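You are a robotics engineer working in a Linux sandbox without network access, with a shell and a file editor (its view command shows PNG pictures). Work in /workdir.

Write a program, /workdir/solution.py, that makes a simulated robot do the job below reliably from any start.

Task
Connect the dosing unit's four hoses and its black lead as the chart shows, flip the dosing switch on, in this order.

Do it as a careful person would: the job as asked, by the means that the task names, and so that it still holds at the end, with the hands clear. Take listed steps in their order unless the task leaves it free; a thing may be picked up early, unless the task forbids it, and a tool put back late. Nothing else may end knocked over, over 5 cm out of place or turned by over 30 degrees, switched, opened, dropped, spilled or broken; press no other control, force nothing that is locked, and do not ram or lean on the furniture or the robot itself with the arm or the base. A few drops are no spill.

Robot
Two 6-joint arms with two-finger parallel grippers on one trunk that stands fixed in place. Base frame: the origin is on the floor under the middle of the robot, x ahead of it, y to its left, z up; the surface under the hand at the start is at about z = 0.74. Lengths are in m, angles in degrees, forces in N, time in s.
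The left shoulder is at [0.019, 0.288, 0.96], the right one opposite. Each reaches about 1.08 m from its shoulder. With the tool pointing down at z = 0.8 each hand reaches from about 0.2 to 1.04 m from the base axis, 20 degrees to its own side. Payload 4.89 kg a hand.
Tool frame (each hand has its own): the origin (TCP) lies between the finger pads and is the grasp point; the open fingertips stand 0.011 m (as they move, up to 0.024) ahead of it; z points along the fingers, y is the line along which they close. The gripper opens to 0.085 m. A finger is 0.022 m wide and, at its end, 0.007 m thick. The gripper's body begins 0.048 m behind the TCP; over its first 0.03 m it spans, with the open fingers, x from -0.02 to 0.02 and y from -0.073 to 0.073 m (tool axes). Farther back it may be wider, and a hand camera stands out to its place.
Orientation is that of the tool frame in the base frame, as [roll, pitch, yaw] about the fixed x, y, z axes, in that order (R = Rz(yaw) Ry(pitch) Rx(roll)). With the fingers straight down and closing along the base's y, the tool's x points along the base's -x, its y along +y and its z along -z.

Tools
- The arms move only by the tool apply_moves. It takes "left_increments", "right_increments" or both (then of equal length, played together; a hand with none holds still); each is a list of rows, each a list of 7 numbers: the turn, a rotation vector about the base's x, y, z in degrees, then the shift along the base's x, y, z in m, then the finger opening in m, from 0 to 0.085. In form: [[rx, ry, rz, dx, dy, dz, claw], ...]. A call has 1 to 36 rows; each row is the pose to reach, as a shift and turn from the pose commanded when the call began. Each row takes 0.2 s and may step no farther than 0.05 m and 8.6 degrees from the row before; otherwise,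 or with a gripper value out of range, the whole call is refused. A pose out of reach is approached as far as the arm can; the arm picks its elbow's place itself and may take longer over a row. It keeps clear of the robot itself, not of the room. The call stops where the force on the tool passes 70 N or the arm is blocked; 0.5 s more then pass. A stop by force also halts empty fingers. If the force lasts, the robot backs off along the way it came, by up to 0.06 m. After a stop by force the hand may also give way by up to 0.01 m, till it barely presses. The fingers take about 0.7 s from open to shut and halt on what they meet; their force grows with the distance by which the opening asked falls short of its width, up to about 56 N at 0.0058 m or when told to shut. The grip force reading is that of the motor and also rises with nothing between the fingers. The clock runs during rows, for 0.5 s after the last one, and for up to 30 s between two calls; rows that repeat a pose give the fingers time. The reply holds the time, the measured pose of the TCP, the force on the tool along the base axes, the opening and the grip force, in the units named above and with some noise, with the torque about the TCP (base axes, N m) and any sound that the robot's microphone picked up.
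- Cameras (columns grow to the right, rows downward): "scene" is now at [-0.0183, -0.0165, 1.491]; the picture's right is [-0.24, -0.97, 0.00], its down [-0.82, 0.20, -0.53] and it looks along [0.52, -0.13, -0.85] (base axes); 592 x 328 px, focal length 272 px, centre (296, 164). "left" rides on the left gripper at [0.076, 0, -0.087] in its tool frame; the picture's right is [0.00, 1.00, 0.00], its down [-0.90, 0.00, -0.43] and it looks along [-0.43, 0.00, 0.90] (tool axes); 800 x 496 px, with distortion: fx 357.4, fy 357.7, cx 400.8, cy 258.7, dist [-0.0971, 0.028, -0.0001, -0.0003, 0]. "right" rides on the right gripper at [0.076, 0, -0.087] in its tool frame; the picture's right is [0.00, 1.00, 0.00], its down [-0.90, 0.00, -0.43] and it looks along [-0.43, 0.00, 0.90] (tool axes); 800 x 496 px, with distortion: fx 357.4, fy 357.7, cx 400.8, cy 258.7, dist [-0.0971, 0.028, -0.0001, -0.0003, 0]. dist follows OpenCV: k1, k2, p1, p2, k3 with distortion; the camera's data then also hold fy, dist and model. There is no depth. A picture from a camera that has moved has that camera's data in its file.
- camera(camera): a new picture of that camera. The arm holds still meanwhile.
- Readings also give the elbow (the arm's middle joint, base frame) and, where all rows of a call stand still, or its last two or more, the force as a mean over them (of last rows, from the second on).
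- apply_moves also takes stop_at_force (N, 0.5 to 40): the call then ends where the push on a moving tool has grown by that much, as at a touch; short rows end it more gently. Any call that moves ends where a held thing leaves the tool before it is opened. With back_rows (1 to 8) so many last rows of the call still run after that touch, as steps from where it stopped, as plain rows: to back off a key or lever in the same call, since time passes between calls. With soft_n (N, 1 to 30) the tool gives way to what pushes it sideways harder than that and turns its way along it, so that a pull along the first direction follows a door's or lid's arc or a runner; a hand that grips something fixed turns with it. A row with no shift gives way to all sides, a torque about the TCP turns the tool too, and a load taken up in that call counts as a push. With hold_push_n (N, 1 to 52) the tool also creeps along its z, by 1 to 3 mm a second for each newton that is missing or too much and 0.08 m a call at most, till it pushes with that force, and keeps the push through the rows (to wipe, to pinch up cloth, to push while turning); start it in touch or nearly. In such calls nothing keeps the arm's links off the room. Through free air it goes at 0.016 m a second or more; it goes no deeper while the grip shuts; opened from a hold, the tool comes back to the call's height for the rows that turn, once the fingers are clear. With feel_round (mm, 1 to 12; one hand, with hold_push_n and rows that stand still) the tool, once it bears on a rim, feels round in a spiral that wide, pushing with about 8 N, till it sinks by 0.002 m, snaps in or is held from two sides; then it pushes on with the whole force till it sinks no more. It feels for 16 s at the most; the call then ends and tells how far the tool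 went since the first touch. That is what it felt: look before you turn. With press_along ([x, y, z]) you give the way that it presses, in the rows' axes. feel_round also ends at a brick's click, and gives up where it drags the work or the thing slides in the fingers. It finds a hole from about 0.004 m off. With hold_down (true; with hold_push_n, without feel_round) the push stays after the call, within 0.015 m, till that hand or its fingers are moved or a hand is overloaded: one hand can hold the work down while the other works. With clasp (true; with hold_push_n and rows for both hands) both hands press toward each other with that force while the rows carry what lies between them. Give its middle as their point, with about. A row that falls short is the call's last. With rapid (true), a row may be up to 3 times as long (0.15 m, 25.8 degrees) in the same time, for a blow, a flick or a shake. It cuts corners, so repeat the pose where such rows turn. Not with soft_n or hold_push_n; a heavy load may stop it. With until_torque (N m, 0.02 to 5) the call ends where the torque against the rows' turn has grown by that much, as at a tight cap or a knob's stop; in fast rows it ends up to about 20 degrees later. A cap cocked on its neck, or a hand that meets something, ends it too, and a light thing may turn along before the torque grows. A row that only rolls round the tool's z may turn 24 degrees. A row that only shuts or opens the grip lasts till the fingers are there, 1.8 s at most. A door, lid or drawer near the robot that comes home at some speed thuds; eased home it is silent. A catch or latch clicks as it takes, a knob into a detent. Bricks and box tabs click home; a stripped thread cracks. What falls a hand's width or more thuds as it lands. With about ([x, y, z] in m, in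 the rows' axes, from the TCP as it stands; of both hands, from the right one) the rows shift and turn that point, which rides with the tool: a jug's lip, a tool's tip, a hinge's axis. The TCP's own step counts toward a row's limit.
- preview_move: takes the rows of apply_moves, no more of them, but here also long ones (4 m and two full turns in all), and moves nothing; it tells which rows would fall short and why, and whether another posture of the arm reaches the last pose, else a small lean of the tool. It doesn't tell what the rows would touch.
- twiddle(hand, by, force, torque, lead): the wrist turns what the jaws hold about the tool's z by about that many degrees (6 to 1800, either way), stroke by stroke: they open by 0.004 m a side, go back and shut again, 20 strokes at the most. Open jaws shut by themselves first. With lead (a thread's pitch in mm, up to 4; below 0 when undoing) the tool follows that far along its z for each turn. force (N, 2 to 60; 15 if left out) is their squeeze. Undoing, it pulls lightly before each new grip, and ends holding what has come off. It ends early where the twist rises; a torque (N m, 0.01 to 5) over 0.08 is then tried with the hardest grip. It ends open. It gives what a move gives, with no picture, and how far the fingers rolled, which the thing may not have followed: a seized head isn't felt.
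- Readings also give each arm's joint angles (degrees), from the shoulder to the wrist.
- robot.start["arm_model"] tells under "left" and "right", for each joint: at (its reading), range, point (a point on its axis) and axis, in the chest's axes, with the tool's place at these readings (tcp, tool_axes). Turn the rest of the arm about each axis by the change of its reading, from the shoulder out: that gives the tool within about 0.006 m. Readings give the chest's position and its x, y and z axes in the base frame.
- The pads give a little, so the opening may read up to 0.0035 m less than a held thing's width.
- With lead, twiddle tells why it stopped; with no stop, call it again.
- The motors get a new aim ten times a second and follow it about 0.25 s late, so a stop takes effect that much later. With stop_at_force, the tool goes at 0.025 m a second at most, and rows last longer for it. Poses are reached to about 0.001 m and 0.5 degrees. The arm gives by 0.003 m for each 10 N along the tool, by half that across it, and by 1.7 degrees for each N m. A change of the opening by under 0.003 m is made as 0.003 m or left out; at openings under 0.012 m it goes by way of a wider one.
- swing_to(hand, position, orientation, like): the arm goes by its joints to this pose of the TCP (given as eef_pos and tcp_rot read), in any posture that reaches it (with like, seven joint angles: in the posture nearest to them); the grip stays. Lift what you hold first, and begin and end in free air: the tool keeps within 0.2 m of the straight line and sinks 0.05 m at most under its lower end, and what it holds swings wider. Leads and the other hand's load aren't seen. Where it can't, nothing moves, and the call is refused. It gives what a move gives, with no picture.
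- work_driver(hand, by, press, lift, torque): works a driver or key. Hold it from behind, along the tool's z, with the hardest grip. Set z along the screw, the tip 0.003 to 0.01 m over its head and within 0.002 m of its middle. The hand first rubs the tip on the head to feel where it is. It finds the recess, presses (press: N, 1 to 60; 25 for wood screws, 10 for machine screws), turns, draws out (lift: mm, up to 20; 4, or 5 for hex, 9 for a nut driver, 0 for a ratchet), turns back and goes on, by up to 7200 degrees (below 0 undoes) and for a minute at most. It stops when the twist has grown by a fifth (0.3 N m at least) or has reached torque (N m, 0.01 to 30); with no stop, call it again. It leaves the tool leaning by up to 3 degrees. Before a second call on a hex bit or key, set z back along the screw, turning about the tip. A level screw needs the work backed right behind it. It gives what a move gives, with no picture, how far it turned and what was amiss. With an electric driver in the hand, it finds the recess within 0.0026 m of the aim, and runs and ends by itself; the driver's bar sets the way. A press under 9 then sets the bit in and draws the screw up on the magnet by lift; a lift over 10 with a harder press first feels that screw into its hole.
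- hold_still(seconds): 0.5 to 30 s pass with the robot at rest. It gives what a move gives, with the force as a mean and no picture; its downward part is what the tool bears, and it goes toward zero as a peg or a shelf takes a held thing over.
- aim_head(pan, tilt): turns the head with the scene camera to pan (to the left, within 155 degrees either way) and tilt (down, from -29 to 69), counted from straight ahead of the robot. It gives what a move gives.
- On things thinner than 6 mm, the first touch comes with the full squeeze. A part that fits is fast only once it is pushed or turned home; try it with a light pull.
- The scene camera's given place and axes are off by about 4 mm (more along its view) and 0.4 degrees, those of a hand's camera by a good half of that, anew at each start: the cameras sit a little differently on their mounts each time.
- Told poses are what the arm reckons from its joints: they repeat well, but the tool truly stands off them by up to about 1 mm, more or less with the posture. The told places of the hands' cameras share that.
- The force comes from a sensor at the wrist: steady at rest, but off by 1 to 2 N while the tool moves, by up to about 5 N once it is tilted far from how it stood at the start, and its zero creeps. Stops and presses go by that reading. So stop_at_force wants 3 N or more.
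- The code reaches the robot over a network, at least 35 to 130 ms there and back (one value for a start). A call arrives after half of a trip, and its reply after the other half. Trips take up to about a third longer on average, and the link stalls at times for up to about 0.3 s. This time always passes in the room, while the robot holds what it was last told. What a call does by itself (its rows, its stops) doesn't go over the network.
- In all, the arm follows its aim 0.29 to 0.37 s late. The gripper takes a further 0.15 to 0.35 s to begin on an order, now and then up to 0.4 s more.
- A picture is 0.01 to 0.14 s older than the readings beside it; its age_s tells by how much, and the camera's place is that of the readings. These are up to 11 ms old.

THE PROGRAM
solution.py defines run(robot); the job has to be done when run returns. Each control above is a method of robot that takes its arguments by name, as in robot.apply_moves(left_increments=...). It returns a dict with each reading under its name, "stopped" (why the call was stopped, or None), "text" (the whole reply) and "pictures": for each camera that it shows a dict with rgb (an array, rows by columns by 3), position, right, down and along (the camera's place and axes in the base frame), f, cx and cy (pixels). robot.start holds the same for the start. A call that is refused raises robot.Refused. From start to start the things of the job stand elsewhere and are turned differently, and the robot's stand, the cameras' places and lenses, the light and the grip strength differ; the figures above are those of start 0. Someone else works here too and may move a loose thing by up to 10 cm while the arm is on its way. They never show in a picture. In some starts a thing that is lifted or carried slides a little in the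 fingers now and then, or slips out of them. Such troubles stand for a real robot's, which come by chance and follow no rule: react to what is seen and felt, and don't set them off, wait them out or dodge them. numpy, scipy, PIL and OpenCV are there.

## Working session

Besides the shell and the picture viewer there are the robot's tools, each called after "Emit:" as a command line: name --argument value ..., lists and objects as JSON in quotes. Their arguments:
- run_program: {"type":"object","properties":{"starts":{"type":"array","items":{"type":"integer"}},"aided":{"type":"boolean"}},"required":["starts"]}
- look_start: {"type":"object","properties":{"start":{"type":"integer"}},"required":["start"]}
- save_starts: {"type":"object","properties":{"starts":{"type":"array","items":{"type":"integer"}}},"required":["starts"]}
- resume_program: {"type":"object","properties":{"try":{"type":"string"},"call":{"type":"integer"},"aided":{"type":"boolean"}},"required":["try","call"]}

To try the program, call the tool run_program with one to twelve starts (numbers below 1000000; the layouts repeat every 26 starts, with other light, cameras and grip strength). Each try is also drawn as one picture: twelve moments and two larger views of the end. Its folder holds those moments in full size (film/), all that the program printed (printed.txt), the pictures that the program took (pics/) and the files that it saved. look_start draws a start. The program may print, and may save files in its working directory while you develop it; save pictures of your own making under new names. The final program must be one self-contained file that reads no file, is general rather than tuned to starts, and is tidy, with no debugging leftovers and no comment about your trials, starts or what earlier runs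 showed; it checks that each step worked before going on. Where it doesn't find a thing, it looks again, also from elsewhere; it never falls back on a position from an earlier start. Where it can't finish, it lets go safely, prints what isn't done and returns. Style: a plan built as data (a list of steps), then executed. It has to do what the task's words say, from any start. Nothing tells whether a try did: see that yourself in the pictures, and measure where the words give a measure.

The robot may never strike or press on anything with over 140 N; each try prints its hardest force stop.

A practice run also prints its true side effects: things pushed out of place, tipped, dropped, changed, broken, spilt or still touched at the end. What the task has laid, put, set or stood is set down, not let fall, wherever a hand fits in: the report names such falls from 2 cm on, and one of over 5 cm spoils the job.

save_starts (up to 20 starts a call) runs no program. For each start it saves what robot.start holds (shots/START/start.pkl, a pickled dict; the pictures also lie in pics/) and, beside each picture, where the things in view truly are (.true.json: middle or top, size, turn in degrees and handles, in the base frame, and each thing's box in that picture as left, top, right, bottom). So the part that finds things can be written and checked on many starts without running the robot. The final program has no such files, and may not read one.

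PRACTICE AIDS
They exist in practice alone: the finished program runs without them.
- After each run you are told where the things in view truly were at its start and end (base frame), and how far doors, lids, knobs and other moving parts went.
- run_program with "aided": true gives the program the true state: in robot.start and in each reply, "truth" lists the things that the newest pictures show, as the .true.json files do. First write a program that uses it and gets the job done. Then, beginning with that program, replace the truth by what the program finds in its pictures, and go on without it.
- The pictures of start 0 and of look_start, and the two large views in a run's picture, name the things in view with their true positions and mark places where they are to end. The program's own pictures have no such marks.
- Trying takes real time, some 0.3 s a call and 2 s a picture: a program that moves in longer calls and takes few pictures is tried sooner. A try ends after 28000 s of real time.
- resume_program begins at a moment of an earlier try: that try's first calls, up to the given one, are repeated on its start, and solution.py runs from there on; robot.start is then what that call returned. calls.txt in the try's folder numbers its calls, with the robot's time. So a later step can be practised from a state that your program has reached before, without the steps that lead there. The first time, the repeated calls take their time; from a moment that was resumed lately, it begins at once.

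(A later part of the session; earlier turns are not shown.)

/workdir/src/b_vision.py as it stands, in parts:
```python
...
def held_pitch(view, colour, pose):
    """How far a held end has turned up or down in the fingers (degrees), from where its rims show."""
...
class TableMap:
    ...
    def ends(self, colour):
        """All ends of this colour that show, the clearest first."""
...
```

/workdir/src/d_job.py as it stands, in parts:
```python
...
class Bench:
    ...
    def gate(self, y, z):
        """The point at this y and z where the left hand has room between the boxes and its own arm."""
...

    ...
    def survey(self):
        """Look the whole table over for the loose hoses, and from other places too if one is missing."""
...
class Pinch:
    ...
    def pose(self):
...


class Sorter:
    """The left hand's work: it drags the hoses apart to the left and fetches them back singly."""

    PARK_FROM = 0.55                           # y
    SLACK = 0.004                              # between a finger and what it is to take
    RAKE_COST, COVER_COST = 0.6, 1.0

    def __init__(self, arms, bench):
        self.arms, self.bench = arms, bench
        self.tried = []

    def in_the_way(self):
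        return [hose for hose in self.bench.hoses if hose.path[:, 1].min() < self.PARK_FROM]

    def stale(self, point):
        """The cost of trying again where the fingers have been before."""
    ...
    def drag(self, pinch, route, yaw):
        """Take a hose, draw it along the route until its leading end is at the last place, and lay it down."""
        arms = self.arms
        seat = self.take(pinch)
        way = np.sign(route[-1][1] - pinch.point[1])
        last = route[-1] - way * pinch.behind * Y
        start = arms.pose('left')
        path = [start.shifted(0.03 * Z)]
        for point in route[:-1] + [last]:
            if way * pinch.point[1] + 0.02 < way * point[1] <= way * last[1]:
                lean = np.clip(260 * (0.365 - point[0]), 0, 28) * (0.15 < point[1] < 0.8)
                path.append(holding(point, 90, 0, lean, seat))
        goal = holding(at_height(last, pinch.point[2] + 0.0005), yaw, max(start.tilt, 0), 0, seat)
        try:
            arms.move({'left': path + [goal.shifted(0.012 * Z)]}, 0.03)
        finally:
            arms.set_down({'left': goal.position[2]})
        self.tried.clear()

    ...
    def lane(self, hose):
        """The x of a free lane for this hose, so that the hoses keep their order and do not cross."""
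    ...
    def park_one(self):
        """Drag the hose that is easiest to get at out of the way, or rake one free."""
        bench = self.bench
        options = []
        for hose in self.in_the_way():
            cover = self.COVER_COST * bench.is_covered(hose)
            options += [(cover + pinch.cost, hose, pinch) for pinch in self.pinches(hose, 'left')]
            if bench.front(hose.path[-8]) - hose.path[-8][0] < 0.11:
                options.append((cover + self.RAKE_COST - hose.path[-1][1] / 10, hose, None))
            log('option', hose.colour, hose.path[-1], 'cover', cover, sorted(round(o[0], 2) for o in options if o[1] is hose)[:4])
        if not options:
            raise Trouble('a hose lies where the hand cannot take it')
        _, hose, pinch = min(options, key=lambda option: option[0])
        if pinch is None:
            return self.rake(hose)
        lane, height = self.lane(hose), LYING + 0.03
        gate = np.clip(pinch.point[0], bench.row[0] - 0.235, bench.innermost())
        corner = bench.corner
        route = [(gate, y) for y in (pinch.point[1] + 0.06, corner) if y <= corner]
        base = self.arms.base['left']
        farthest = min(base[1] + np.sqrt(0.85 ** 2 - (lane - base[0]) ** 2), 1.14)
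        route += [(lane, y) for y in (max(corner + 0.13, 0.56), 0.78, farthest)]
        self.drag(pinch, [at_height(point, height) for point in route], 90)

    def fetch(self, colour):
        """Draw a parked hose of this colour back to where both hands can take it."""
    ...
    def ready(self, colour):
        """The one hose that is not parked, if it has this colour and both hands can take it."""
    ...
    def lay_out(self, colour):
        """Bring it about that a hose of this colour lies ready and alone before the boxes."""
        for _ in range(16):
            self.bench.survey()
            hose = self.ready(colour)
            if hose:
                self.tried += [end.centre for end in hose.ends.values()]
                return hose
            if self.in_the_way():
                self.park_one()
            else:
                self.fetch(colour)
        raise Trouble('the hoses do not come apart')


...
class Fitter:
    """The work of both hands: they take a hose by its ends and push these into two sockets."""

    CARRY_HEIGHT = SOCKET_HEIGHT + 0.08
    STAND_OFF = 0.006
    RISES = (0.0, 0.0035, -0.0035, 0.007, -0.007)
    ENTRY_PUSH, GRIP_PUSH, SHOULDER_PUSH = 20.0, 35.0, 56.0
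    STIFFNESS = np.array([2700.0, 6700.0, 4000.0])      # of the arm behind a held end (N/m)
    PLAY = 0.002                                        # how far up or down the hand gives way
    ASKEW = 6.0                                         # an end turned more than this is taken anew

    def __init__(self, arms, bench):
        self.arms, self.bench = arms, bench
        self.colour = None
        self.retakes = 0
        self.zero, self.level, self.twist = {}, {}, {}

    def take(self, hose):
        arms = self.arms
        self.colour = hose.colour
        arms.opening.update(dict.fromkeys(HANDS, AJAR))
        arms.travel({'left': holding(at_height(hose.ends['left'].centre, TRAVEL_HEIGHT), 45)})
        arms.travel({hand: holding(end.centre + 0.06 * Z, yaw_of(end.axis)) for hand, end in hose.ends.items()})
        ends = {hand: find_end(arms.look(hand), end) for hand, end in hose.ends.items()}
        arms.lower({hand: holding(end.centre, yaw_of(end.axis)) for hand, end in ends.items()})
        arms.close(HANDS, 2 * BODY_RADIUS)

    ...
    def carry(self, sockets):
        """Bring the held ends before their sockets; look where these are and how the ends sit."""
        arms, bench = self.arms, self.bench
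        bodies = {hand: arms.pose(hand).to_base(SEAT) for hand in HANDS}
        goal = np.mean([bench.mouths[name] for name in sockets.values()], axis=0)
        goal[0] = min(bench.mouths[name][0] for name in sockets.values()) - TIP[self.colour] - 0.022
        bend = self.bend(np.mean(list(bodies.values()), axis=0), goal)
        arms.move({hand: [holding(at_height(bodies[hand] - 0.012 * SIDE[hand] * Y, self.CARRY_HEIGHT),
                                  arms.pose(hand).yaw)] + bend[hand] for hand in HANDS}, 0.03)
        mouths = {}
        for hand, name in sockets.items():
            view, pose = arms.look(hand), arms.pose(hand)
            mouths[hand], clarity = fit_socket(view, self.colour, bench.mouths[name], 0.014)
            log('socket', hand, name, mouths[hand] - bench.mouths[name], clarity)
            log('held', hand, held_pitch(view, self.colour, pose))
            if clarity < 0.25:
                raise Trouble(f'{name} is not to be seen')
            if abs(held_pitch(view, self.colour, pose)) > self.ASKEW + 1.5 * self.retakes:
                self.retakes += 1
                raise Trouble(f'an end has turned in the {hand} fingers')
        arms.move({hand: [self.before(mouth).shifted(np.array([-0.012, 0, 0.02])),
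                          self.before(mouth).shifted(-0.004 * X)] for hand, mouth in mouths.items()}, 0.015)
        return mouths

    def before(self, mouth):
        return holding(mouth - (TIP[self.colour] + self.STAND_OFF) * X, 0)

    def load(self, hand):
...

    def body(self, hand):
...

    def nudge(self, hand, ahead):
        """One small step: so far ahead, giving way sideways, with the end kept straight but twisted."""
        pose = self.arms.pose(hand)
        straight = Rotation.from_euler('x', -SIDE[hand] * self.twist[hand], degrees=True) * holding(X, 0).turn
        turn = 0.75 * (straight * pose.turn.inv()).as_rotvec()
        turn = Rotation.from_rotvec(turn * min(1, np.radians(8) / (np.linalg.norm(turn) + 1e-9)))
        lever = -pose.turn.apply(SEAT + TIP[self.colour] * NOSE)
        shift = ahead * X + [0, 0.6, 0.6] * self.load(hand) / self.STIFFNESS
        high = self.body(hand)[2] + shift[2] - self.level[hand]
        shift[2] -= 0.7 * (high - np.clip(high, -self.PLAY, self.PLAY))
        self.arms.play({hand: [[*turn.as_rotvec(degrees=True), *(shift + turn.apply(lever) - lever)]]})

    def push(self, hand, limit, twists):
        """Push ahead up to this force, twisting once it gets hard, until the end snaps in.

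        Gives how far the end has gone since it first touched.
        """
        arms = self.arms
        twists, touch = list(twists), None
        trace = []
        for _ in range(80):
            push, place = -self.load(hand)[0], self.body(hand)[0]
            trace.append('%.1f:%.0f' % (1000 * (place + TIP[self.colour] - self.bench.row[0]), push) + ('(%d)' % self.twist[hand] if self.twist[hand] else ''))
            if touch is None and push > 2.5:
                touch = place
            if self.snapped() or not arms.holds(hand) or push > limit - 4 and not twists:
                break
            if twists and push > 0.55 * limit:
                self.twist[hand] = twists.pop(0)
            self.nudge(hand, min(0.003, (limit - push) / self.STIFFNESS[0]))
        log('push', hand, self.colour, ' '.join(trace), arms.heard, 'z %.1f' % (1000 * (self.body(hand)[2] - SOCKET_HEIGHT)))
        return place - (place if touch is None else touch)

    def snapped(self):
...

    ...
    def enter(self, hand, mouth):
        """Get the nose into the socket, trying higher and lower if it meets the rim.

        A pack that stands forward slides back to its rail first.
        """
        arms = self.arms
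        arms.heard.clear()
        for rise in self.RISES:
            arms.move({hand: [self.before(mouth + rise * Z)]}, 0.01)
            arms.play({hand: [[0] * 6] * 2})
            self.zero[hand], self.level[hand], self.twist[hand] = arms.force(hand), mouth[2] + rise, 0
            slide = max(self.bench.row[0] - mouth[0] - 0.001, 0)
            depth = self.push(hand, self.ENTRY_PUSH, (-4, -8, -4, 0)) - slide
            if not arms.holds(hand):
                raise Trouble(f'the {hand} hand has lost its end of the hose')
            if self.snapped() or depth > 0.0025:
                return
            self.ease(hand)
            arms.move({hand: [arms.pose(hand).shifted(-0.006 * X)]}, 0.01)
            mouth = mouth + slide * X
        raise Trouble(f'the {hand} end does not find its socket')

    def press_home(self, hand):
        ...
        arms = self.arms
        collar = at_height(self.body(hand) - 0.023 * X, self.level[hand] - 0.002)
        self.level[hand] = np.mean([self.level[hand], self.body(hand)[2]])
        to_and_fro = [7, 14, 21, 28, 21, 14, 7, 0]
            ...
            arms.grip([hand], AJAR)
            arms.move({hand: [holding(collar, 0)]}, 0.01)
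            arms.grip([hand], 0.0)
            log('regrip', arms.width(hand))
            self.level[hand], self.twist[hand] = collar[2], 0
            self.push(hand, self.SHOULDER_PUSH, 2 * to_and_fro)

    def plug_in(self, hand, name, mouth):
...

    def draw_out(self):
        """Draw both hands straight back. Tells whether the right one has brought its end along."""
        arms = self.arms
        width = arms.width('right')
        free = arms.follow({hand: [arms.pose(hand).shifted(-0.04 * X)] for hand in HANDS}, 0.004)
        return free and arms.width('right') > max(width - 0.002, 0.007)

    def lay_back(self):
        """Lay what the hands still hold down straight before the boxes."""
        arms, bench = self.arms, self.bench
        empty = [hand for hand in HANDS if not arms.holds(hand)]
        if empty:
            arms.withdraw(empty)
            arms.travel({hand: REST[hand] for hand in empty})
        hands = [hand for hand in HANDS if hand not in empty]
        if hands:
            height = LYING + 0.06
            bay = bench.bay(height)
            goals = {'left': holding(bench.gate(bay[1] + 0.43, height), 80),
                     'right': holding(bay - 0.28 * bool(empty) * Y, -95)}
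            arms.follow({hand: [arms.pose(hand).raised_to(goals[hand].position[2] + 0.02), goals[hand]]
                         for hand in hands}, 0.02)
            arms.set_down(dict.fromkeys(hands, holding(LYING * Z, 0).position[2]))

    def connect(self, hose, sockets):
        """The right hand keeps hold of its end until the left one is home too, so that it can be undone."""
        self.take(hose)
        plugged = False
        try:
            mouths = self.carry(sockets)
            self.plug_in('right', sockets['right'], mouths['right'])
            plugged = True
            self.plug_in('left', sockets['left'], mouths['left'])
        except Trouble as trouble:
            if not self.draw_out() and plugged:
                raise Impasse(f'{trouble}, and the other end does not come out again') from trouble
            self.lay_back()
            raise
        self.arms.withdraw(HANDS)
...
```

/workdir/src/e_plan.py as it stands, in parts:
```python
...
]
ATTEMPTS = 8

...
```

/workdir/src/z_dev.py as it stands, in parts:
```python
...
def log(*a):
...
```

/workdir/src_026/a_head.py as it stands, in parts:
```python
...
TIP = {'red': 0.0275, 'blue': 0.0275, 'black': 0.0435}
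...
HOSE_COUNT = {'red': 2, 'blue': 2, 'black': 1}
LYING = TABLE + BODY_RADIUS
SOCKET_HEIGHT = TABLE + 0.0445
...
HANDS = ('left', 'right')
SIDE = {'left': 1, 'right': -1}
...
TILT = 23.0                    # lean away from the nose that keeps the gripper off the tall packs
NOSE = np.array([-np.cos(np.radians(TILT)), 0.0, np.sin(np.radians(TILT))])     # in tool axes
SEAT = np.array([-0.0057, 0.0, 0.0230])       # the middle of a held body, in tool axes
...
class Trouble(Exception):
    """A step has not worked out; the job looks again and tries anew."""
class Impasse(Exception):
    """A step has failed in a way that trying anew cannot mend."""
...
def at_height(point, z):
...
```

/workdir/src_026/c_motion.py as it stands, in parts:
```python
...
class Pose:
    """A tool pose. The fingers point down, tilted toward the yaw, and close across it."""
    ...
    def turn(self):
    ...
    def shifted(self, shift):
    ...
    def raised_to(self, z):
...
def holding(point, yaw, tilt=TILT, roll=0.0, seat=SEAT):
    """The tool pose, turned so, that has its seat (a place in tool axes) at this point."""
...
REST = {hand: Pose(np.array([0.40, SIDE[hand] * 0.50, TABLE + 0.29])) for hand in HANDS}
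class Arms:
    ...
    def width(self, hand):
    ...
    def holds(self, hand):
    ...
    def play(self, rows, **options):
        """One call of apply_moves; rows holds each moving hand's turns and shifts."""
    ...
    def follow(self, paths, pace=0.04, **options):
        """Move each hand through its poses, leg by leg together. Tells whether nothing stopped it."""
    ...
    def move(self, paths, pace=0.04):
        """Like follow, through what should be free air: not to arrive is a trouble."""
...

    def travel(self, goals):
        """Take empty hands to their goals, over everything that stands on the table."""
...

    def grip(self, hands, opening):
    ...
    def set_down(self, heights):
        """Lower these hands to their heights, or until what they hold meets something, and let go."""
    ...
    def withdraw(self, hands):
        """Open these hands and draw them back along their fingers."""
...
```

```bash
cd /workdir && grep -hE '^row' runs/02[67]_start*/log.txt | cut -c1-32 | sort | uniq | awk '{printf "%s %s %s | ", $2,$3,$4} END{print ""}'; for f in runs/027_start*/log.txt; do echo $f $(grep -E '^held' $f | awk '{printf "%s%.0f ", substr($2,1,1), $3}'); done; cp -r src src_027
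python3 - <<'E'
import re
p='src/d_job.py'; s=open(p).read()
def rep(a,b,n=1):
    global s
    assert s.count(a)==n,(a,s.count(a))
    s=s.replace(a,b)
rep("""        path = [start.shifted(0.03 * Z)]
""","""        path = [start.shifted((route[0][2] - LYING) * Z)]
""")
rep("""        lane, height = self.lane(hose), LYING + 0.03
""","""        lane = self.lane(hose)
        height = LYING + (0.03 if bench.loose == HOSE_COUNT else 0.08)     # over the connected hoses, if any
""")
rep("""        for _ in range(16):
            self.bench.survey()
            hose = self.ready(colour)
            if hose:
                self.tried += [end.centre for end in hose.ends.values()]
                return hose
            if self.in_the_way():
                self.park_one()
            else:
                self.fetch(colour)
        raise Trouble('the hoses do not come apart')
""","""        reason = 'the hoses do not come apart'
        for _ in range(self.ROUNDS):
            self.bench.survey()
            hose = self.ready(colour)
            if hose:
                self.tried += [end.centre for end in hose.ends.values()]
                return hose
            try:
                if self.in_the_way():
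                    self.park_one()
                else:
                    self.fetch(colour)
            except Trouble as trouble:
                log('TROUBLE', trouble)
                reason = trouble
        raise Impasse(reason)
""")
rep("""    RAKE_COST, COVER_COST = 0.6, 1.0
""","""    RAKE_COST, COVER_COST = 0.6, 1.0
    ROUNDS = 36
""")
rep("""    ENTRY_PUSH, GRIP_PUSH, SHOULDER_PUSH = 20.0, 35.0, 56.0
""","""    ENTRY_PUSH, GRIP_PUSH, SHOULDER_PUSH = 20.0, 35.0, 56.0
    SIDE_LOAD = 15.0                                    # a push is given up beyond this
""")
rep("""    ASKEW = 6.0                                         # an end turned more than this is taken anew
""","""    ASKEW = 9.0                                         # the hand makes up for an end turned this far
""")
rep("""        self.retakes = 0
        self.zero, self.level, self.twist = {}, {}, {}
""","""        self.retakes = 0
        self.entered = set()
        self.zero, self.level, self.tilt, self.twist = {}, {}, {}, {}
""")
rep("""        self.colour = hose.colour
        arms.opening""","""        self.colour = hose.colour
        self.entered.clear()
        arms.opening""")
rep("""            log('held', hand, held_pitch(view, self.colour, pose))
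""","""            pitch = held_pitch(view, self.colour, pose)
            log('held', hand, pitch)
""")
rep("""            if abs(held_pitch(view, self.colour, pose)) > self.ASKEW + 1.5 * self.retakes:
                self.retakes += 1
                raise Trouble(f'an end has turned in the {hand} fingers')
        arms.move({hand: [self.before(mouth).shifted(np.array([-0.012, 0, 0.02])),
                          self.before(mouth).shifted(-0.004 * X)] for hand, mouth in mouths.items()}, 0.015)
        return mouths

    def before(self, mouth):
        return holding(mouth - (TIP[self.colour] + self.STAND_OFF) * X, 0)
""","""            if abs(pitch) > self.ASKEW + 2 + 1.5 * self.retakes:
                self.retakes += 1
                raise Trouble(f'an end has turned in the {hand} fingers')
            self.tilt[hand] = TILT + np.clip(pitch, -self.ASKEW, self.ASKEW)
        arms.move({hand: [self.before(hand, mouth).shifted(np.array([-0.012, 0, 0.02])),
                          self.before(hand, mouth).shifted(-0.004 * X)] for hand, mouth in mouths.items()}, 0.015)
        return mouths

    def before(self, hand, mouth):
        return holding(mouth - (TIP[self.colour] + self.STAND_OFF) * X, 0, self.tilt[hand])
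""")
rep("""        straight = Rotation.from_euler('x', -SIDE[hand] * self.twist[hand], degrees=True) * holding(X, 0).turn
""","""        straight = (Rotation.from_euler('x', -SIDE[hand] * self.twist[hand], degrees=True)
                    * Pose(X, 0, self.tilt[hand]).turn)
""")
rep("""        lever = -pose.turn.apply(SEAT + TIP[self.colour] * NOSE)
""","""        lever = -pose.turn.apply(SEAT) - TIP[self.colour] * X
""")
rep("""            if self.snapped() or not arms.holds(hand) or push > limit - 4 and not twists:
                break
""","""            if (self.snapped() or not arms.holds(hand) or push > limit - 4 and not twists
                    or np.linalg.norm(self.load(hand)[1:]) > self.SIDE_LOAD):
                break
""")
rep("""            arms.move({hand: [self.before(mouth + rise * Z)]}, 0.01)
            arms.play({hand: [[0] * 6] * 2})
""","""            arms.settle(hand, self.before(hand, mouth + rise * Z))
""")
rep("""            if self.snapped() or depth > 0.0025:
                return
""","""            if self.snapped() or depth > 0.0025:
                self.entered.add(hand)
                return
""")
rep("""        collar = at_height(self.body(hand) - 0.023 * X, self.level[hand] - 0.002)
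""","""        collar = at_height(self.body(hand) - 0.023 * X, SOCKET_HEIGHT - 0.005)
""")
rep("""            arms.move({hand: [holding(collar, 0)]}, 0.01)
            arms.grip([hand], 0.0)
            log('regrip', arms.width(hand))
            self.level[hand], self.twist[hand] = collar[2], 0
""","""            arms.settle(hand, holding(collar, 0))
            arms.grip([hand], 0.0)
            log('regrip', arms.width(hand))
            self.level[hand], self.tilt[hand], self.twist[hand] = collar[2], TILT, 0
""")
rep(s[s.index("    def lay_back(self):"):s.index("    def connect(self, hose, sockets):")],'''    def lay_back(self):
        """Lay what the hands still hold down before the boxes, drawn straight away from a lost end."""
        arms, bench = self.arms, self.bench
        height = LYING + 0.06
        bay = bench.bay(height)
        goals = {'left': holding(bench.gate(bay[1] + 0.43, height), 80), 'right': holding(bay, -95)}
        empty = [hand for hand in HANDS if not arms.holds(hand)]
        if 'left' in empty:
            lost_near = arms.pose('left').position[1] < bay[1] + 0.07
            goals['right'] = goals['left'] if lost_near else goals['right'].shifted(-0.28 * Y)
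        if empty:
            arms.withdraw(empty)
            arms.travel({hand: REST[hand].shifted(0.35 * Y * (hand == 'left')) for hand in empty})
        hands = [hand for hand in HANDS if hand not in empty]
        if hands:
            arms.follow({hand: [arms.pose(hand).raised_to(goals[hand].position[2] + 0.02), goals[hand]]
                         for hand in hands}, 0.02)
            arms.set_down(dict.fromkeys(hands, holding(LYING * Z, 0).position[2]))

''')
rep("""        plugged = False
        try:
            mouths = self.carry(sockets)
            self.plug_in('right', sockets['right'], mouths['right'])
            plugged = True
            self.plug_in('left', sockets['left'], mouths['left'])
        except Trouble as trouble:
            if not self.draw_out() and plugged:
                raise Impasse(f'{trouble}, and the other end does not come out again') from trouble
""","""        try:
            mouths = self.carry(sockets)
            for hand in ('right', 'left'):
                self.plug_in(hand, sockets[hand], mouths[hand])
        except Trouble as trouble:
            if not self.draw_out():
                self.arms.withdraw(HANDS)
                raise Impasse(f'{trouble}, and the hose does not come out again') from trouble
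""")
rep(s[s.index("    def draw_out(self):"):s.index("    def lay_back(self):")],'''    def draw_out(self):
        """Draw both hands straight back. Tells whether no end is left in a socket."""
        arms = self.arms
        free = arms.follow({hand: [arms.pose(hand).shifted(-0.04 * X)] for hand in HANDS}, 0.004)
        return not self.entered or free and all(arms.width(hand) > 0.007 for hand in self.entered)

''')
open(p,'w').write(s)

p='src/c_motion.py'; s=open(p).read()
rep('''    def travel(self, goals):''','''    def settle(self, hand, goal):
        """Bring a hand exactly to a pose close by, and to rest, so that its force reading is steady."""
        for _ in range(2):
            self.move({hand: [goal]}, 0.01)
        self.play({hand: [[0] * 6] * 2})

    def travel(self, goals):''')
open(p,'w').write(s)
E
grep -n "NOSE" src/*.py
```

```text
[ 0.5027 -0.1132 | [ 0.5035 -0.1129 | [ 0.5038 -0.1137 | [ 0.504 -0.1635 | [ 0.5042 -0.1132 | [ 0.5043 -0.1129 | [ 0.5043 -0.1135 | [ 0.5043 -0.115 | [ 0.5048 -0.0647 | [ 0.5049 -0.0646 | [ 0.5538 -0.2133 | [ 0.5539 -0.1627 | [ 0.5543 -0.1626 | [ 0.5544 -0.0642 | [ 0.5549 -0.163 | [ 0.5551 -0.0644 | [ 0.6024 -0.1144 | [ 0.6039 -0.1126 | [ 0.6056 -0.0631 | 
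runs/027_start39/log.txt r-1 l-1 r-1 l-0 r-2 l-0 r-2 l-0 r-6 l-0 r-2 l-0 r-2 l-2 r0 l-1 r-0 l1
runs/027_start54/log.txt r-1 l-1 r-5 l-1 r-0 l-2 r-1 l-1
runs/027_start55/log.txt r-2 l-1 r-2 l-1 r-7 r-6 l-10 r-8 l-7 r-1 l-1 r-1 l-2 r-1 l-1 r-2 l-18
runs/027_start56/log.txt r-4 l-2 r-4 l-2 r-1 l-1 r-8 r-7 l-8 r-8 l-8 r-8 l-6 r-1 l-2 r-1 l-2 r-0 l0
runs/027_start58/log.txt r-2 l-1 r-1 l-1 r-2 l-1 r-1 l-1 r-1 l-2 r-2 l-2 r-2 l-2 r-1 l1 r2 l1
runs/027_start61/log.txt r-2 l-1 r-2 l-1 r-3 l-2 r-2 l-2 r-2 l-2 r-1 l-2 r-2 l-2 r-0 l0 r0 l0
runs/027_start62/log.txt r-1 l-2 r-1 l-1 r-2 l-1 r-1 l-2 r-1 l-2 r-1 l-2 r-1 l-1 r0 l-2
runs/027_start63/log.txt r-2 l-2 r-1 l-2 r-2 l-2 r-2 l-2 r-1 l-2 r-1 l-2 r-1 l-2 r-1 l0 r1 l1
src/a_head.py:53:NOSE = np.array([-np.cos(np.radians(TILT)), 0.0, np.sin(np.radians(TILT))])     # in tool axes
src/b_vision.py:294:    axes = pose.turn.apply(Rotation.from_euler('y', pitches, degrees=True).apply(NOSE))
```

```bash
cd /workdir && python3 - <<'E'
p='src/d_job.py'; s=open(p).read()
def rep(a,b,n=1):
    global s
    assert s.count(a)==n,(a,s.count(a))
    s=s.replace(a,b)
rep("""            self.tilt[hand] = TILT + np.clip(pitch, -self.ASKEW, self.ASKEW)
""","""            self.tilt[hand] = TILT + np.sign(pitch) * np.clip(abs(pitch) - 1.5, 0, self.ASKEW)
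""")
rep("""            goals['right'] = goals['left'] if lost_near else goals['right'].shifted(-0.28 * Y)
""","""            goals['right'] = goals['left'].shifted(-0.05 * Y) if lost_near else goals['right'].shifted(-0.28 * Y)
""")
rep("""        free = arms.follow({hand: [arms.pose(hand).shifted(-0.04 * X)] for hand in HANDS}, 0.004)
        return not self.entered or free and all(arms.width(hand) > 0.007 for hand in self.entered)
""","""        entered = list(filter(arms.holds, self.entered))
        free = arms.follow({hand: [arms.pose(hand).shifted(-0.04 * X)] for hand in HANDS}, 0.004)
        return all(free and arms.width(hand) > 0.007 for hand in entered)
""")
open(p,'w').write(s)
p='src/e_plan.py'; s=open(p).read()
rep("ATTEMPTS = 8","ATTEMPTS = 10")
open(p,'w').write(s)
E
cat full.py; ./build.sh full.py; python3 -m pyflakes solution.py 2>&1 | head
```

```text
SKIP=0
CAP=4200
FAULTS=True
1474 solution.py
python3.13: No module named pyflakes
```

Emit:
run_program --starts '[54,55,56,57,64,65,66,67,68,69]'

```text
start 54: the program ran to its end; ended at 1369 s after 726 calls; force stops 0; side effects: none; picture: runs/028_start54/film.png
truly, at the start (base frame, m): red hose middle [0.454, 0.062, 0.744]; red coupling middle [0.456, 0.295, 0.748], turned 0.0 degrees; red coupling middle [0.451, -0.172, 0.748], turned 179.0 degrees; blue hose middle [0.34, 0.079, 0.744]; blue coupling middle [0.343, 0.313, 0.748], turned 0.0 degrees; blue coupling middle [0.336, -0.154, 0.748], turned 8.0 degrees; red hose middle [0.315, 0.011, 0.744]; red coupling middle [0.304, 0.245, 0.748], turned 3.0 degrees; red coupling middle [0.327, -0.222, 0.748], turned -178.0 degrees; blue hose middle [0.368, -0.084, 0.744]; blue coupling middle [0.414, 0.145,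 0.748], turned -11.0 degrees; blue coupling middle [0.323, -0.313, 0.748], turned 168.0 degrees; black lead middle [0.253, 0.026, 0.744]; black plug middle [0.249, 0.267, 0.748], turned -179.0 degrees; black plug middle [0.256, -0.216, 0.748], turned 1.0 degrees; dosing switch middle [0.566, -0.114, 0.857], turned to 0.0 degrees (shut 0.0, open 90.0)
truly, at the end (base frame, m): red hose middle [0.386, -0.083, 0.766]; red coupling middle [0.493, 0.047, 0.784], turned 101.0 degrees; red coupling middle [0.493, -0.205, 0.785], turned 85.0 degrees; blue hose middle [0.378, -0.161, 0.765]; blue coupling middle [0.493, -0.26, 0.785], turned 91.0 degrees; blue coupling middle [0.493, -0.058, 0.785], turned 92.0 degrees; red hose middle [0.378, 0.19, 0.764]; red coupling middle [0.494, 0.295, 0.785], turned -87.0 degrees; red coupling middle [0.493, 0.095, 0.785], turned 93.0 degrees; blue hose middle [0.38, 0.096, 0.763]; blue coupling middle [0.494, 0.194, 0.785], turned -88.0 degrees; blue coupling middle [0.493, -0.01, 0.785], turned -92.0 degrees; black lead middle [0.379, -0.217, 0.767]; black plug middle [0.501, -0.114, 0.785], turned -90.0 degrees; black plug middle [0.501, -0.315, 0.785], turned 90.0 degrees; dosing switch middle [0.565, -0.113, 0.857], turned to 89.4 degrees (shut 0.0, open 90.0)
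truly, parts that move: dosing switch turns from 0 (shut) to 90 (open) degrees: 0 at the start, 0 to 89.4 on the way, 89.4 at the end
The hoses and the lead are connected and the dosing switch is on.

start 55: the program ran to its end; ended at 1430 s after 729 calls; force stops 0; side effects: none; picture: runs/028_start55/film.png
truly, at the start (base frame, m): red hose middle [0.46, 0.009, 0.744]; red coupling middle [0.462, 0.242, 0.748], turned 0.0 degrees; red coupling middle [0.458, -0.225, 0.748], turned 179.0 degrees; blue hose middle [0.433, 0.076, 0.744]; blue coupling middle [0.42, 0.31, 0.748], turned 3.0 degrees; blue coupling middle [0.442, -0.157, 0.748], turned 92.0 degrees; red hose middle [0.373, -0.006, 0.744]; red coupling middle [0.395, 0.226, 0.748], turned -6.0 degrees; red coupling middle [0.353, -0.239, 0.748], turned 174.0 degrees; blue hose middle [0.41, -0.127, 0.746]; blue coupling middle [0.489, 0.088, 0.749], turned 161.0 degrees; blue coupling middle [0.386, -0.357, 0.748], turned -1.0 degrees; black lead middle [0.266, 0.05, 0.744]; black plug middle [0.276, 0.292, 0.748], turned 177.0 degrees; black plug middle [0.255, -0.191, 0.748], turned -2.0 degrees; dosing switch middle [0.566, -0.114, 0.857], turned to 0.0 degrees (shut 0.0, open 90.0)
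truly, at the end (base frame, m): red hose middle [0.379, 0.2, 0.764]; red coupling middle [0.494, 0.296, 0.785], turned -86.0 degrees; red coupling middle [0.493, 0.095, 0.785], turned -92.0 degrees; blue hose middle [0.38, 0.091, 0.763]; blue coupling middle [0.493, 0.195, 0.784], turned 60.0 degrees; blue coupling middle [0.493, -0.01, 0.784], turned -99.0 degrees; red hose middle [0.386, -0.081, 0.762]; red coupling middle [0.493, 0.047, 0.785], turned -88.0 degrees; red coupling middle [0.493, -0.205, 0.785], turned -93.0 degrees; blue hose middle [0.378, -0.155, 0.763]; blue coupling middle [0.493, -0.26, 0.785], turned 67.0 degrees; blue coupling middle [0.493, -0.058, 0.785], turned 90.0 degrees; black lead middle [0.378, -0.215, 0.765]; black plug middle [0.501, -0.114, 0.785], turned -89.0 degrees; black plug middle [0.501, -0.315, 0.785], turned -90.0 degrees; dosing switch middle [0.565, -0.113, 0.857], turned to 89.8 degrees (shut 0.0, open 90.0)
truly, parts that move: dosing switch turns from 0 (shut) to 90 (open) degrees: 0 at the start, 0 to 89.8 on the way, 89.8 at the end
The hoses and the lead are connected and the dosing switch is on.

start 56: the program ran to its end; ended at 2913 s after 1204 calls; force stops 0; side effects: dose red hose a on the floor; dose red hose b on the floor; picture: runs/028_start56/film.png
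truly, at the start (base frame, m): red hose middle [0.451, 0.14, 0.744]; red coupling middle [0.458, 0.371, 0.748], turned -7.0 degrees; red coupling middle [0.46, -0.093, 0.748], turned -179.0 degrees; blue hose middle [0.438, 0.039, 0.746]; blue coupling middle [0.491, 0.261, 0.749], turned -48.0 degrees; blue coupling middle [0.474, -0.183, 0.748], turned -154.0 degrees; red hose middle [0.288, 0.066, 0.746]; red coupling middle [0.321, 0.298, 0.749], turned 174.0 degrees; red coupling middle [0.255, -0.165, 0.749], turned -12.0 degrees; blue hose middle [0.416, -0.121, 0.744]; blue coupling middle [0.412, 0.113, 0.748], turned 2.0 degrees; blue coupling middle [0.424, -0.354, 0.748], turned -177.0 degrees; black lead middle [0.285, -0.052, 0.744]; black plug middle [0.238, 0.184, 0.748], turned -173.0 degrees; black plug middle [0.331, -0.289, 0.748], turned 6.0 degrees; dosing switch middle [0.566, -0.114, 0.857], turned to 0.0 degrees (shut 0.0, open 90.0)
truly, at the end (base frame, m): red hose middle [0.386, -0.075, 0.762]; red coupling middle [0.493, 0.047, 0.784], turned -56.0 degrees; red coupling middle [0.493, -0.205, 0.785], turned -117.0 degrees; blue hose middle [0.38, 0.091, 0.767]; blue coupling middle [0.494, 0.195, 0.785], turned -89.0 degrees; blue coupling middle [0.493, -0.01, 0.786], turned -87.0 degrees; blue hose middle [0.379, -0.155, 0.763]; blue coupling middle [0.493, -0.058, 0.785], turned -86.0 degrees; blue coupling middle [0.493, -0.26, 0.785], turned -93.0 degrees; dosing switch middle [0.566, -0.114, 0.857], turned to 0.0 degrees (shut 0.0, open 90.0); detergent pack middle [0.564, 0.296, 0.822], turned -90.0 degrees; trap lid middle [0.635, -0.585, 0.756], turned -180.0 degrees; rinse aid pack middle [0.565, 0.195, 0.822], turned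 -90.0 degrees
truly, parts that move: dosing switch turns from 0 (shut) to 90 (open) degrees: 0 at the start, 0 to 0 on the way, 0 at the end
Stopped, since no red hose is to be seen within reach. Not done: detergent pack to detergent IN; probe lead from the unit to the injector; see that all ends sit in their sockets; turn the dosing switch on; take the hands clear

start 57: the program ran to its end; ended at 2624 s after 1109 calls; force stops 0; side effects: dose red hose a on the floor; dose red hose b on the floor; picture: runs/028_start57/film.png
truly, at the start (base frame, m): red hose middle [0.519, 0.093, 0.744]; red coupling middle [0.521, 0.327, 0.748], turned 0.0 degrees; red coupling middle [0.517, -0.14, 0.748], turned 179.0 degrees; blue hose middle [0.414, 0.126, 0.744]; blue coupling middle [0.412, 0.359, 0.748], turned 1.0 degrees; blue coupling middle [0.415, -0.108, 0.748], turned 10.0 degrees; red hose middle [0.362, -0.034, 0.744]; red coupling middle [0.362, 0.2, 0.748], turned 1.0 degrees; red coupling middle [0.363, -0.267, 0.748], turned 180.0 degrees; blue hose middle [0.476, 0.0, 0.744]; blue coupling middle [0.443, 0.231, 0.748], turned 8.0 degrees; blue coupling middle [0.51, -0.231, 0.748], turned -172.0 degrees; black lead middle [0.318, -0.03, 0.744]; black plug middle [0.315, 0.212, 0.748], turned -179.0 degrees; black plug middle [0.321, -0.271, 0.748], turned 1.0 degrees; dosing switch middle [0.616, -0.064, 0.857], turned to 0.0 degrees (shut 0.0, open 90.0)
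truly, at the end (base frame, m): red hose middle [0.437, -0.033, 0.765]; red coupling middle [0.543, 0.097, 0.785], turned 93.0 degrees; red coupling middle [0.543, -0.155, 0.785], turned 89.0 degrees; blue hose middle [0.43, -0.112, 0.762]; blue coupling middle [0.543, -0.008, 0.785], turned -86.0 degrees; blue coupling middle [0.543, -0.21, 0.785], turned -96.0 degrees; red hose middle [0.163, 0.536, 0.004]; red coupling middle [-0.034, 0.412, 0.009], turned 120.0 degrees; blue hose middle [0.429, 0.144, 0.768]; blue coupling middle [0.544, 0.244, 0.785], turned -84.0 degrees; blue coupling middle [0.543, 0.04, 0.785], turned 97.0 degrees; dosing switch middle [0.616, -0.064, 0.857], turned to 0.0 degrees (shut 0.0, open 90.0); detergent pack middle [0.614, 0.346, 0.822], turned -90.0 degrees; rinse aid pack middle [0.615, 0.245, 0.822], turned -90.0 degrees; trap lid middle [0.685, -0.535, 0.756], turned 180.0 degrees
truly, parts that move: dosing switch turns from 0 (shut) to 90 (open) degrees: 0 at the start, 0 to 0 on the way, 0 at the end
Stopped, since no red hose is to be seen within reach. Not done: detergent pack to detergent IN; probe lead from the unit to the injector; see that all ends sit in their sockets; turn the dosing switch on; take the hands clear

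start 64: the program ran to its end; ended at 1125 s after 613 calls; force stops 0; side effects: none; picture: runs/028_start64/film.png
truly, at the start (base frame, m): red hose middle [0.448, -0.045, 0.749]; red coupling middle [0.502, 0.182, 0.748], turned -15.0 degrees; red coupling middle [0.383, -0.27, 0.749], turned 164.0 degrees; blue hose middle [0.446, 0.078, 0.744]; blue coupling middle [0.485, 0.308, 0.748], turned -9.0 degrees; blue coupling middle [0.405, -0.152, 0.748], turned 161.0 degrees; red hose middle [0.387, -0.042, 0.744]; red coupling middle [0.428, 0.188, 0.748], turned -10.0 degrees; red coupling middle [0.346, -0.272, 0.748], turned 169.0 degrees; blue hose middle [0.467, -0.127, 0.745]; blue coupling middle [0.43, 0.104, 0.749], turned 0.0 degrees; blue coupling middle [0.487, -0.359, 0.748], turned -177.0 degrees; black lead middle [0.324, -0.122, 0.744]; black plug middle [0.335, 0.119, 0.748], turned 177.0 degrees; black plug middle [0.312, -0.363, 0.748], turned -3.0 degrees; dosing switch middle [0.616, -0.164, 0.857], turned to 0.0 degrees (shut 0.0, open 90.0)
truly, at the end (base frame, m): red hose middle [0.429, 0.15, 0.764]; red coupling middle [0.544, 0.246, 0.785], turned -88.0 degrees; red coupling middle [0.543, 0.045, 0.785], turned -91.0 degrees; blue hose middle [0.43, -0.212, 0.762]; blue coupling middle [0.543, -0.108, 0.785], turned -87.0 degrees; blue coupling middle [0.543, -0.31, 0.785], turned -91.0 degrees; red hose middle [0.436, -0.131, 0.761]; red coupling middle [0.543, -0.003, 0.785], turned -76.0 degrees; red coupling middle [0.543, -0.255, 0.785], turned -93.0 degrees; blue hose middle [0.43, 0.045, 0.762]; blue coupling middle [0.544, 0.142, 0.784], turned -84.0 degrees; blue coupling middle [0.543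, -0.06, 0.785], turned -96.0 degrees; black lead middle [0.428, -0.265, 0.763]; black plug middle [0.551, -0.164, 0.785], turned -90.0 degrees; black plug middle [0.551, -0.365, 0.785], turned -90.0 degrees; dosing switch middle [0.615, -0.163, 0.857], turned to 90.0 degrees (shut 0.0, open 90.0)
truly, parts that move: dosing switch turns from 0 (shut) to 90 (open) degrees: 0 at the start, 0 to 90 on the way, 90 at the end
The hoses and the lead are connected and the dosing switch is on.

start 65: the program ran to its end; ended at 1073 s after 592 calls; force stops 0; side effects: none; picture: runs/028_start65/film.png
truly, at the start (base frame, m): red hose middle [0.488, -0.062, 0.744]; red coupling middle [0.474, 0.171, 0.748], turned 4.0 degrees; red coupling middle [0.503, -0.296, 0.748], turned -177.0 degrees; blue hose middle [0.523, 0.033, 0.744]; blue coupling middle [0.524, 0.267, 0.748], turned 0.0 degrees; blue coupling middle [0.52, -0.2, 0.748], turned 9.0 degrees; red hose middle [0.368, -0.047, 0.744]; red coupling middle [0.319, 0.182, 0.748], turned 12.0 degrees; red coupling middle [0.417, -0.275, 0.748], turned -169.0 degrees; blue hose middle [0.463, -0.171, 0.744]; blue coupling middle [0.438, 0.062, 0.748], turned 6.0 degrees; blue coupling middle [0.488, -0.403, 0.748], turned -174.0 degrees; black lead middle [0.314, -0.189, 0.744]; black plug middle [0.321, 0.052, 0.748], turned 178.0 degrees; black plug middle [0.306, -0.43, 0.748], turned -2.0 degrees; dosing switch middle [0.616, -0.214, 0.857], turned to 0.0 degrees (shut 0.0, open 90.0)
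truly, at the end (base frame, m): red hose middle [0.429, 0.098, 0.764]; red coupling middle [0.544, 0.195, 0.785], turned -88.0 degrees; red coupling middle [0.543, -0.005, 0.785], turned -95.0 degrees; blue hose middle [0.431, -0.011, 0.762]; blue coupling middle [0.544, 0.094, 0.784], turned -85.0 degrees; blue coupling middle [0.543, -0.11, 0.784], turned -118.0 degrees; red hose middle [0.436, -0.182, 0.761]; red coupling middle [0.543, -0.053, 0.784], turned -86.0 degrees; red coupling middle [0.543, -0.305, 0.785], turned -94.0 degrees; blue hose middle [0.429, -0.258, 0.762]; blue coupling middle [0.543, -0.158, 0.785], turned -88.0 degrees; blue coupling middle [0.543, -0.36, 0.785], turned -90.0 degrees; black lead middle [0.429, -0.316, 0.764]; black plug middle [0.551, -0.214, 0.785], turned -89.0 degrees; black plug middle [0.55, -0.415, 0.785], turned -93.0 degrees; dosing switch middle [0.615, -0.213, 0.857], turned to 90.0 degrees (shut 0.0, open 90.0)
truly, parts that move: dosing switch turns from 0 (shut) to 90 (open) degrees: 0 at the start, 0 to 90 on the way, 90 at the end
The hoses and the lead are connected and the dosing switch is on.

start 66: the program ran to its end; ended at 1187 s after 655 calls; force stops 0; side effects: none; picture: runs/028_start66/film.png
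truly, at the start (base frame, m): red hose middle [0.525, 0.069, 0.744]; red coupling middle [0.527, 0.303, 0.748], turned 0.0 degrees; red coupling middle [0.522, -0.164, 0.748], turned 179.0 degrees; blue hose middle [0.394, 0.03, 0.744]; blue coupling middle [0.387, 0.264, 0.748], turned 3.0 degrees; blue coupling middle [0.397, -0.203, 0.748], turned 9.0 degrees; red hose middle [0.481, -0.019, 0.744]; red coupling middle [0.456, 0.214, 0.748], turned 7.0 degrees; red coupling middle [0.507, -0.251, 0.748], turned -174.0 degrees; blue hose middle [0.449, -0.114, 0.744]; blue coupling middle [0.453, 0.12, 0.748], turned -1.0 degrees; blue coupling middle [0.446, -0.347, 0.748], turned 179.0 degrees; black lead middle [0.373, -0.06, 0.744]; black plug middle [0.364, 0.182, 0.748], turned -178.0 degrees; black plug middle [0.385, -0.301, 0.748], turned 4.0 degrees; dosing switch middle [0.616, -0.164, 0.857], turned to 0.0 degrees (shut 0.0, open 90.0)
truly, at the end (base frame, m): red hose middle [0.429, 0.15, 0.765]; red coupling middle [0.544, 0.246, 0.785], turned -90.0 degrees; red coupling middle [0.543, 0.045, 0.785], turned -89.0 degrees; blue hose middle [0.431, 0.04, 0.763]; blue coupling middle [0.544, 0.144, 0.784], turned -82.0 degrees; blue coupling middle [0.543, -0.06, 0.785], turned -90.0 degrees; red hose middle [0.435, -0.132, 0.761]; red coupling middle [0.542, -0.003, 0.784], turned -58.0 degrees; red coupling middle [0.542, -0.255, 0.785], turned 130.0 degrees; blue hose middle [0.429, -0.206, 0.762]; blue coupling middle [0.543, -0.108, 0.785], turned -85.0 degrees; blue coupling middle [0.543, -0.31, 0.785], turned -107.0 degrees; black lead middle [0.428, -0.265, 0.763]; black plug middle [0.551, -0.164, 0.785], turned -90.0 degrees; black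 plug middle [0.551, -0.365, 0.785], turned -90.0 degrees; dosing switch middle [0.615, -0.163, 0.857], turned to 90.0 degrees (shut 0.0, open 90.0)
truly, parts that move: dosing switch turns from 0 (shut) to 90 (open) degrees: 0 at the start, 0 to 90 on the way, 90 at the end
The hoses and the lead are connected and the dosing switch is on.

start 67: the program ran to its end; ended at 1194 s after 599 calls; force stops 0; side effects: none; picture: runs/028_start67/film.png
truly, at the start (base frame, m): red hose middle [0.483, -0.084, 0.744]; red coupling middle [0.476, 0.15, 0.748], turned 171.0 degrees; red coupling middle [0.485, -0.317, 0.748], turned -1.0 degrees; blue hose middle [0.431, 0.057, 0.746]; blue coupling middle [0.365, 0.281, 0.748], turned -162.0 degrees; blue coupling middle [0.483, -0.171, 0.753], turned 17.0 degrees; red hose middle [0.383, -0.113, 0.744]; red coupling middle [0.402, 0.119, 0.748], turned -4.0 degrees; red coupling middle [0.366, -0.346, 0.748], turned 175.0 degrees; blue hose middle [0.47, -0.151, 0.744]; blue coupling middle [0.461, 0.082, 0.748], turned 4.0 degrees; blue coupling middle [0.472, -0.385, 0.748], turned 179.0 degrees; black lead middle [0.263, -0.136, 0.744]; black plug middle [0.263, 0.106, 0.748], turned 180.0 degrees; black plug middle [0.263, -0.377, 0.748], turned 0.0 degrees; dosing switch middle [0.566, -0.214, 0.857], turned to 0.0 degrees (shut 0.0, open 90.0)
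truly, at the end (base frame, m): red hose middle [0.379, 0.101, 0.763]; red coupling middle [0.494, 0.196, 0.784], turned -67.0 degrees; red coupling middle [0.493, -0.005, 0.784], turned -98.0 degrees; blue hose middle [0.38, -0.26, 0.762]; blue coupling middle [0.493, -0.158, 0.785], turned -63.0 degrees; blue coupling middle [0.493, -0.36, 0.785], turned -95.0 degrees; red hose middle [0.386, -0.182, 0.761]; red coupling middle [0.493, -0.053, 0.784], turned -81.0 degrees; red coupling middle [0.492, -0.305, 0.785], turned 122.0 degrees; blue hose middle [0.38, -0.006, 0.762]; blue coupling middle [0.494, 0.093, 0.785], turned -88.0 degrees; blue coupling middle [0.493, -0.11, 0.785], turned -158.0 degrees; black lead middle [0.378, -0.315, 0.763]; black plug middle [0.502, -0.214, 0.785], turned -90.0 degrees; black plug middle [0.501, -0.415, 0.785], turned -90.0 degrees; dosing switch middle [0.565, -0.213, 0.857], turned to 90.0 degrees (shut 0.0, open 90.0)
truly, parts that move: dosing switch turns from 0 (shut) to 90 (open) degrees: 0 at the start, 0 to 90 on the way, 90 at the end
The hoses and the lead are connected and the dosing switch is on.

start 68: the program ran to its end; ended at 1692 s after 1015 calls; force stops 1, the hardest at 70 N; side effects: none; picture: runs/028_start68/film.png
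truly, at the start (base frame, m): red hose middle [0.448, -0.055, 0.744]; red coupling middle [0.423, 0.177, 0.748], turned 6.0 degrees; red coupling middle [0.473, -0.287, 0.748], turned -174.0 degrees; blue hose middle [0.373, -0.008, 0.744]; blue coupling middle [0.373, 0.225, 0.748], turned -1.0 degrees; blue coupling middle [0.376, -0.242, 0.748], turned 24.0 degrees; red hose middle [0.333, -0.099, 0.744]; red coupling middle [0.316, 0.134, 0.748], turned 4.0 degrees; red coupling middle [0.35, -0.332, 0.748], turned -176.0 degrees; blue hose middle [0.403, -0.08, 0.744]; blue coupling middle [0.383, 0.153, 0.748], turned 6.0 degrees; blue coupling middle [0.422, -0.313, 0.748], turned -176.0 degrees; black lead middle [0.283, -0.127, 0.744]; black plug middle [0.276, 0.115, 0.748], turned -179.0 degrees; black plug middle [0.288, -0.368, 0.748], turned 2.0 degrees; dosing switch middle [0.566, -0.164, 0.857], turned to 0.0 degrees (shut 0.0, open 90.0)
truly, at the end (base frame, m): red hose middle [0.378, 0.151, 0.765]; red coupling middle [0.493, 0.246, 0.785], turned -93.0 degrees; red coupling middle [0.493, 0.045, 0.785], turned -92.0 degrees; blue hose middle [0.38, -0.215, 0.762]; blue coupling middle [0.493, -0.108, 0.785], turned -94.0 degrees; blue coupling middle [0.493, -0.31, 0.785], turned -91.0 degrees; red hose middle [0.386, -0.13, 0.761]; red coupling middle [0.493, -0.003, 0.785], turned -85.0 degrees; red coupling middle [0.493, -0.255, 0.785], turned -93.0 degrees; blue hose middle [0.38, 0.045, 0.763]; blue coupling middle [0.494, 0.144, 0.785], turned -89.0 degrees; blue coupling middle [0.493, -0.06, 0.785], turned 169.0 degrees; black lead middle [0.379, -0.266, 0.763]; black plug middle [0.501, -0.164, 0.785], turned -87.0 degrees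; black plug middle [0.501, -0.365, 0.785], turned -92.0 degrees; dosing switch middle [0.565, -0.163, 0.857], turned to 90.0 degrees (shut 0.0, open 90.0)
truly, parts that move: dosing switch turns from 0 (shut) to 90 (open) degrees: 0 at the start, 0 to 90 on the way, 90 at the end
The hoses and the lead are connected and the dosing switch is on.

start 69: the program ran to its end; ended at 360 s after 161 calls; force stops 0; side effects: none; picture: runs/028_start69/film.png
truly, at the start (base frame, m): red hose middle [0.585, 0.045, 0.744]; red coupling middle [0.578, 0.278, 0.748], turned 2.0 degrees; red coupling middle [0.591, -0.189, 0.748], turned -179.0 degrees; blue hose middle [0.513, 0.085, 0.744]; blue coupling middle [0.5, 0.318, 0.748], turned 4.0 degrees; blue coupling middle [0.525, -0.148, 0.748], turned 10.0 degrees; red hose middle [0.402, 0.089, 0.746]; red coupling middle [0.412, 0.322, 0.748], turned -2.0 degrees; red coupling middle [0.401, -0.145, 0.748], turned -179.0 degrees; blue hose middle [0.502, -0.041, 0.744]; blue coupling middle [0.488, 0.192, 0.748], turned 4.0 degrees; blue coupling middle [0.516, -0.274, 0.748], turned -177.0 degrees; black lead middle [0.421, -0.048, 0.744]; black plug middle [0.385, 0.191, 0.748], turned -171.0 degrees; black plug middle [0.456, -0.287, 0.748], turned 9.0 degrees; dosing switch middle [0.666, -0.114, 0.857], turned to 0.0 degrees (shut 0.0, open 90.0)
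truly, at the end (base frame, m): red hose middle [0.605, 0.839, 0.744]; red coupling middle [0.61, 1.072, 0.748], turned 0.0 degrees; red coupling middle [0.597, 0.605, 0.749], turned 178.0 degrees; blue hose middle [0.551, 0.886, 0.744]; blue coupling middle [0.549, 0.652, 0.749], turned 179.0 degrees; red hose middle [0.476, -0.027, 0.744]; red coupling middle [0.457, 0.204, 0.749], turned -2.0 degrees; red coupling middle [0.545, -0.246, 0.749], turned -154.0 degrees; blue hose middle [0.487, 0.912, 0.744]; blue coupling middle [0.487, 0.678, 0.749], turned -180.0 degrees; black plug middle [0.427, 0.668, 0.748], turned -1.0 degrees; dosing switch middle [0.666, -0.114, 0.857], turned to 0.0 degrees (shut 0.0, open 90.0); detergent pack middle [0.664, 0.297, 0.822], turned -91.0 degrees; trap lid middle [0.735, -0.585, 0.756], turned 180.0 degrees
truly, parts that move: dosing switch turns from 0 (shut) to 90 (open) degrees: 0 at the start, 0 to 0 on the way, 0 at the end
Stopped, since injected, and the hose does not come out again. Not done: detergent OUT to injector WASH; rinse aid OUT to injector RINSE; rinse aid pack to rinse aid IN; detergent pack to detergent IN; probe lead from the unit to the injector; see that all ends sit in their sockets; turn the dosing switch on; take the hands clear
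```

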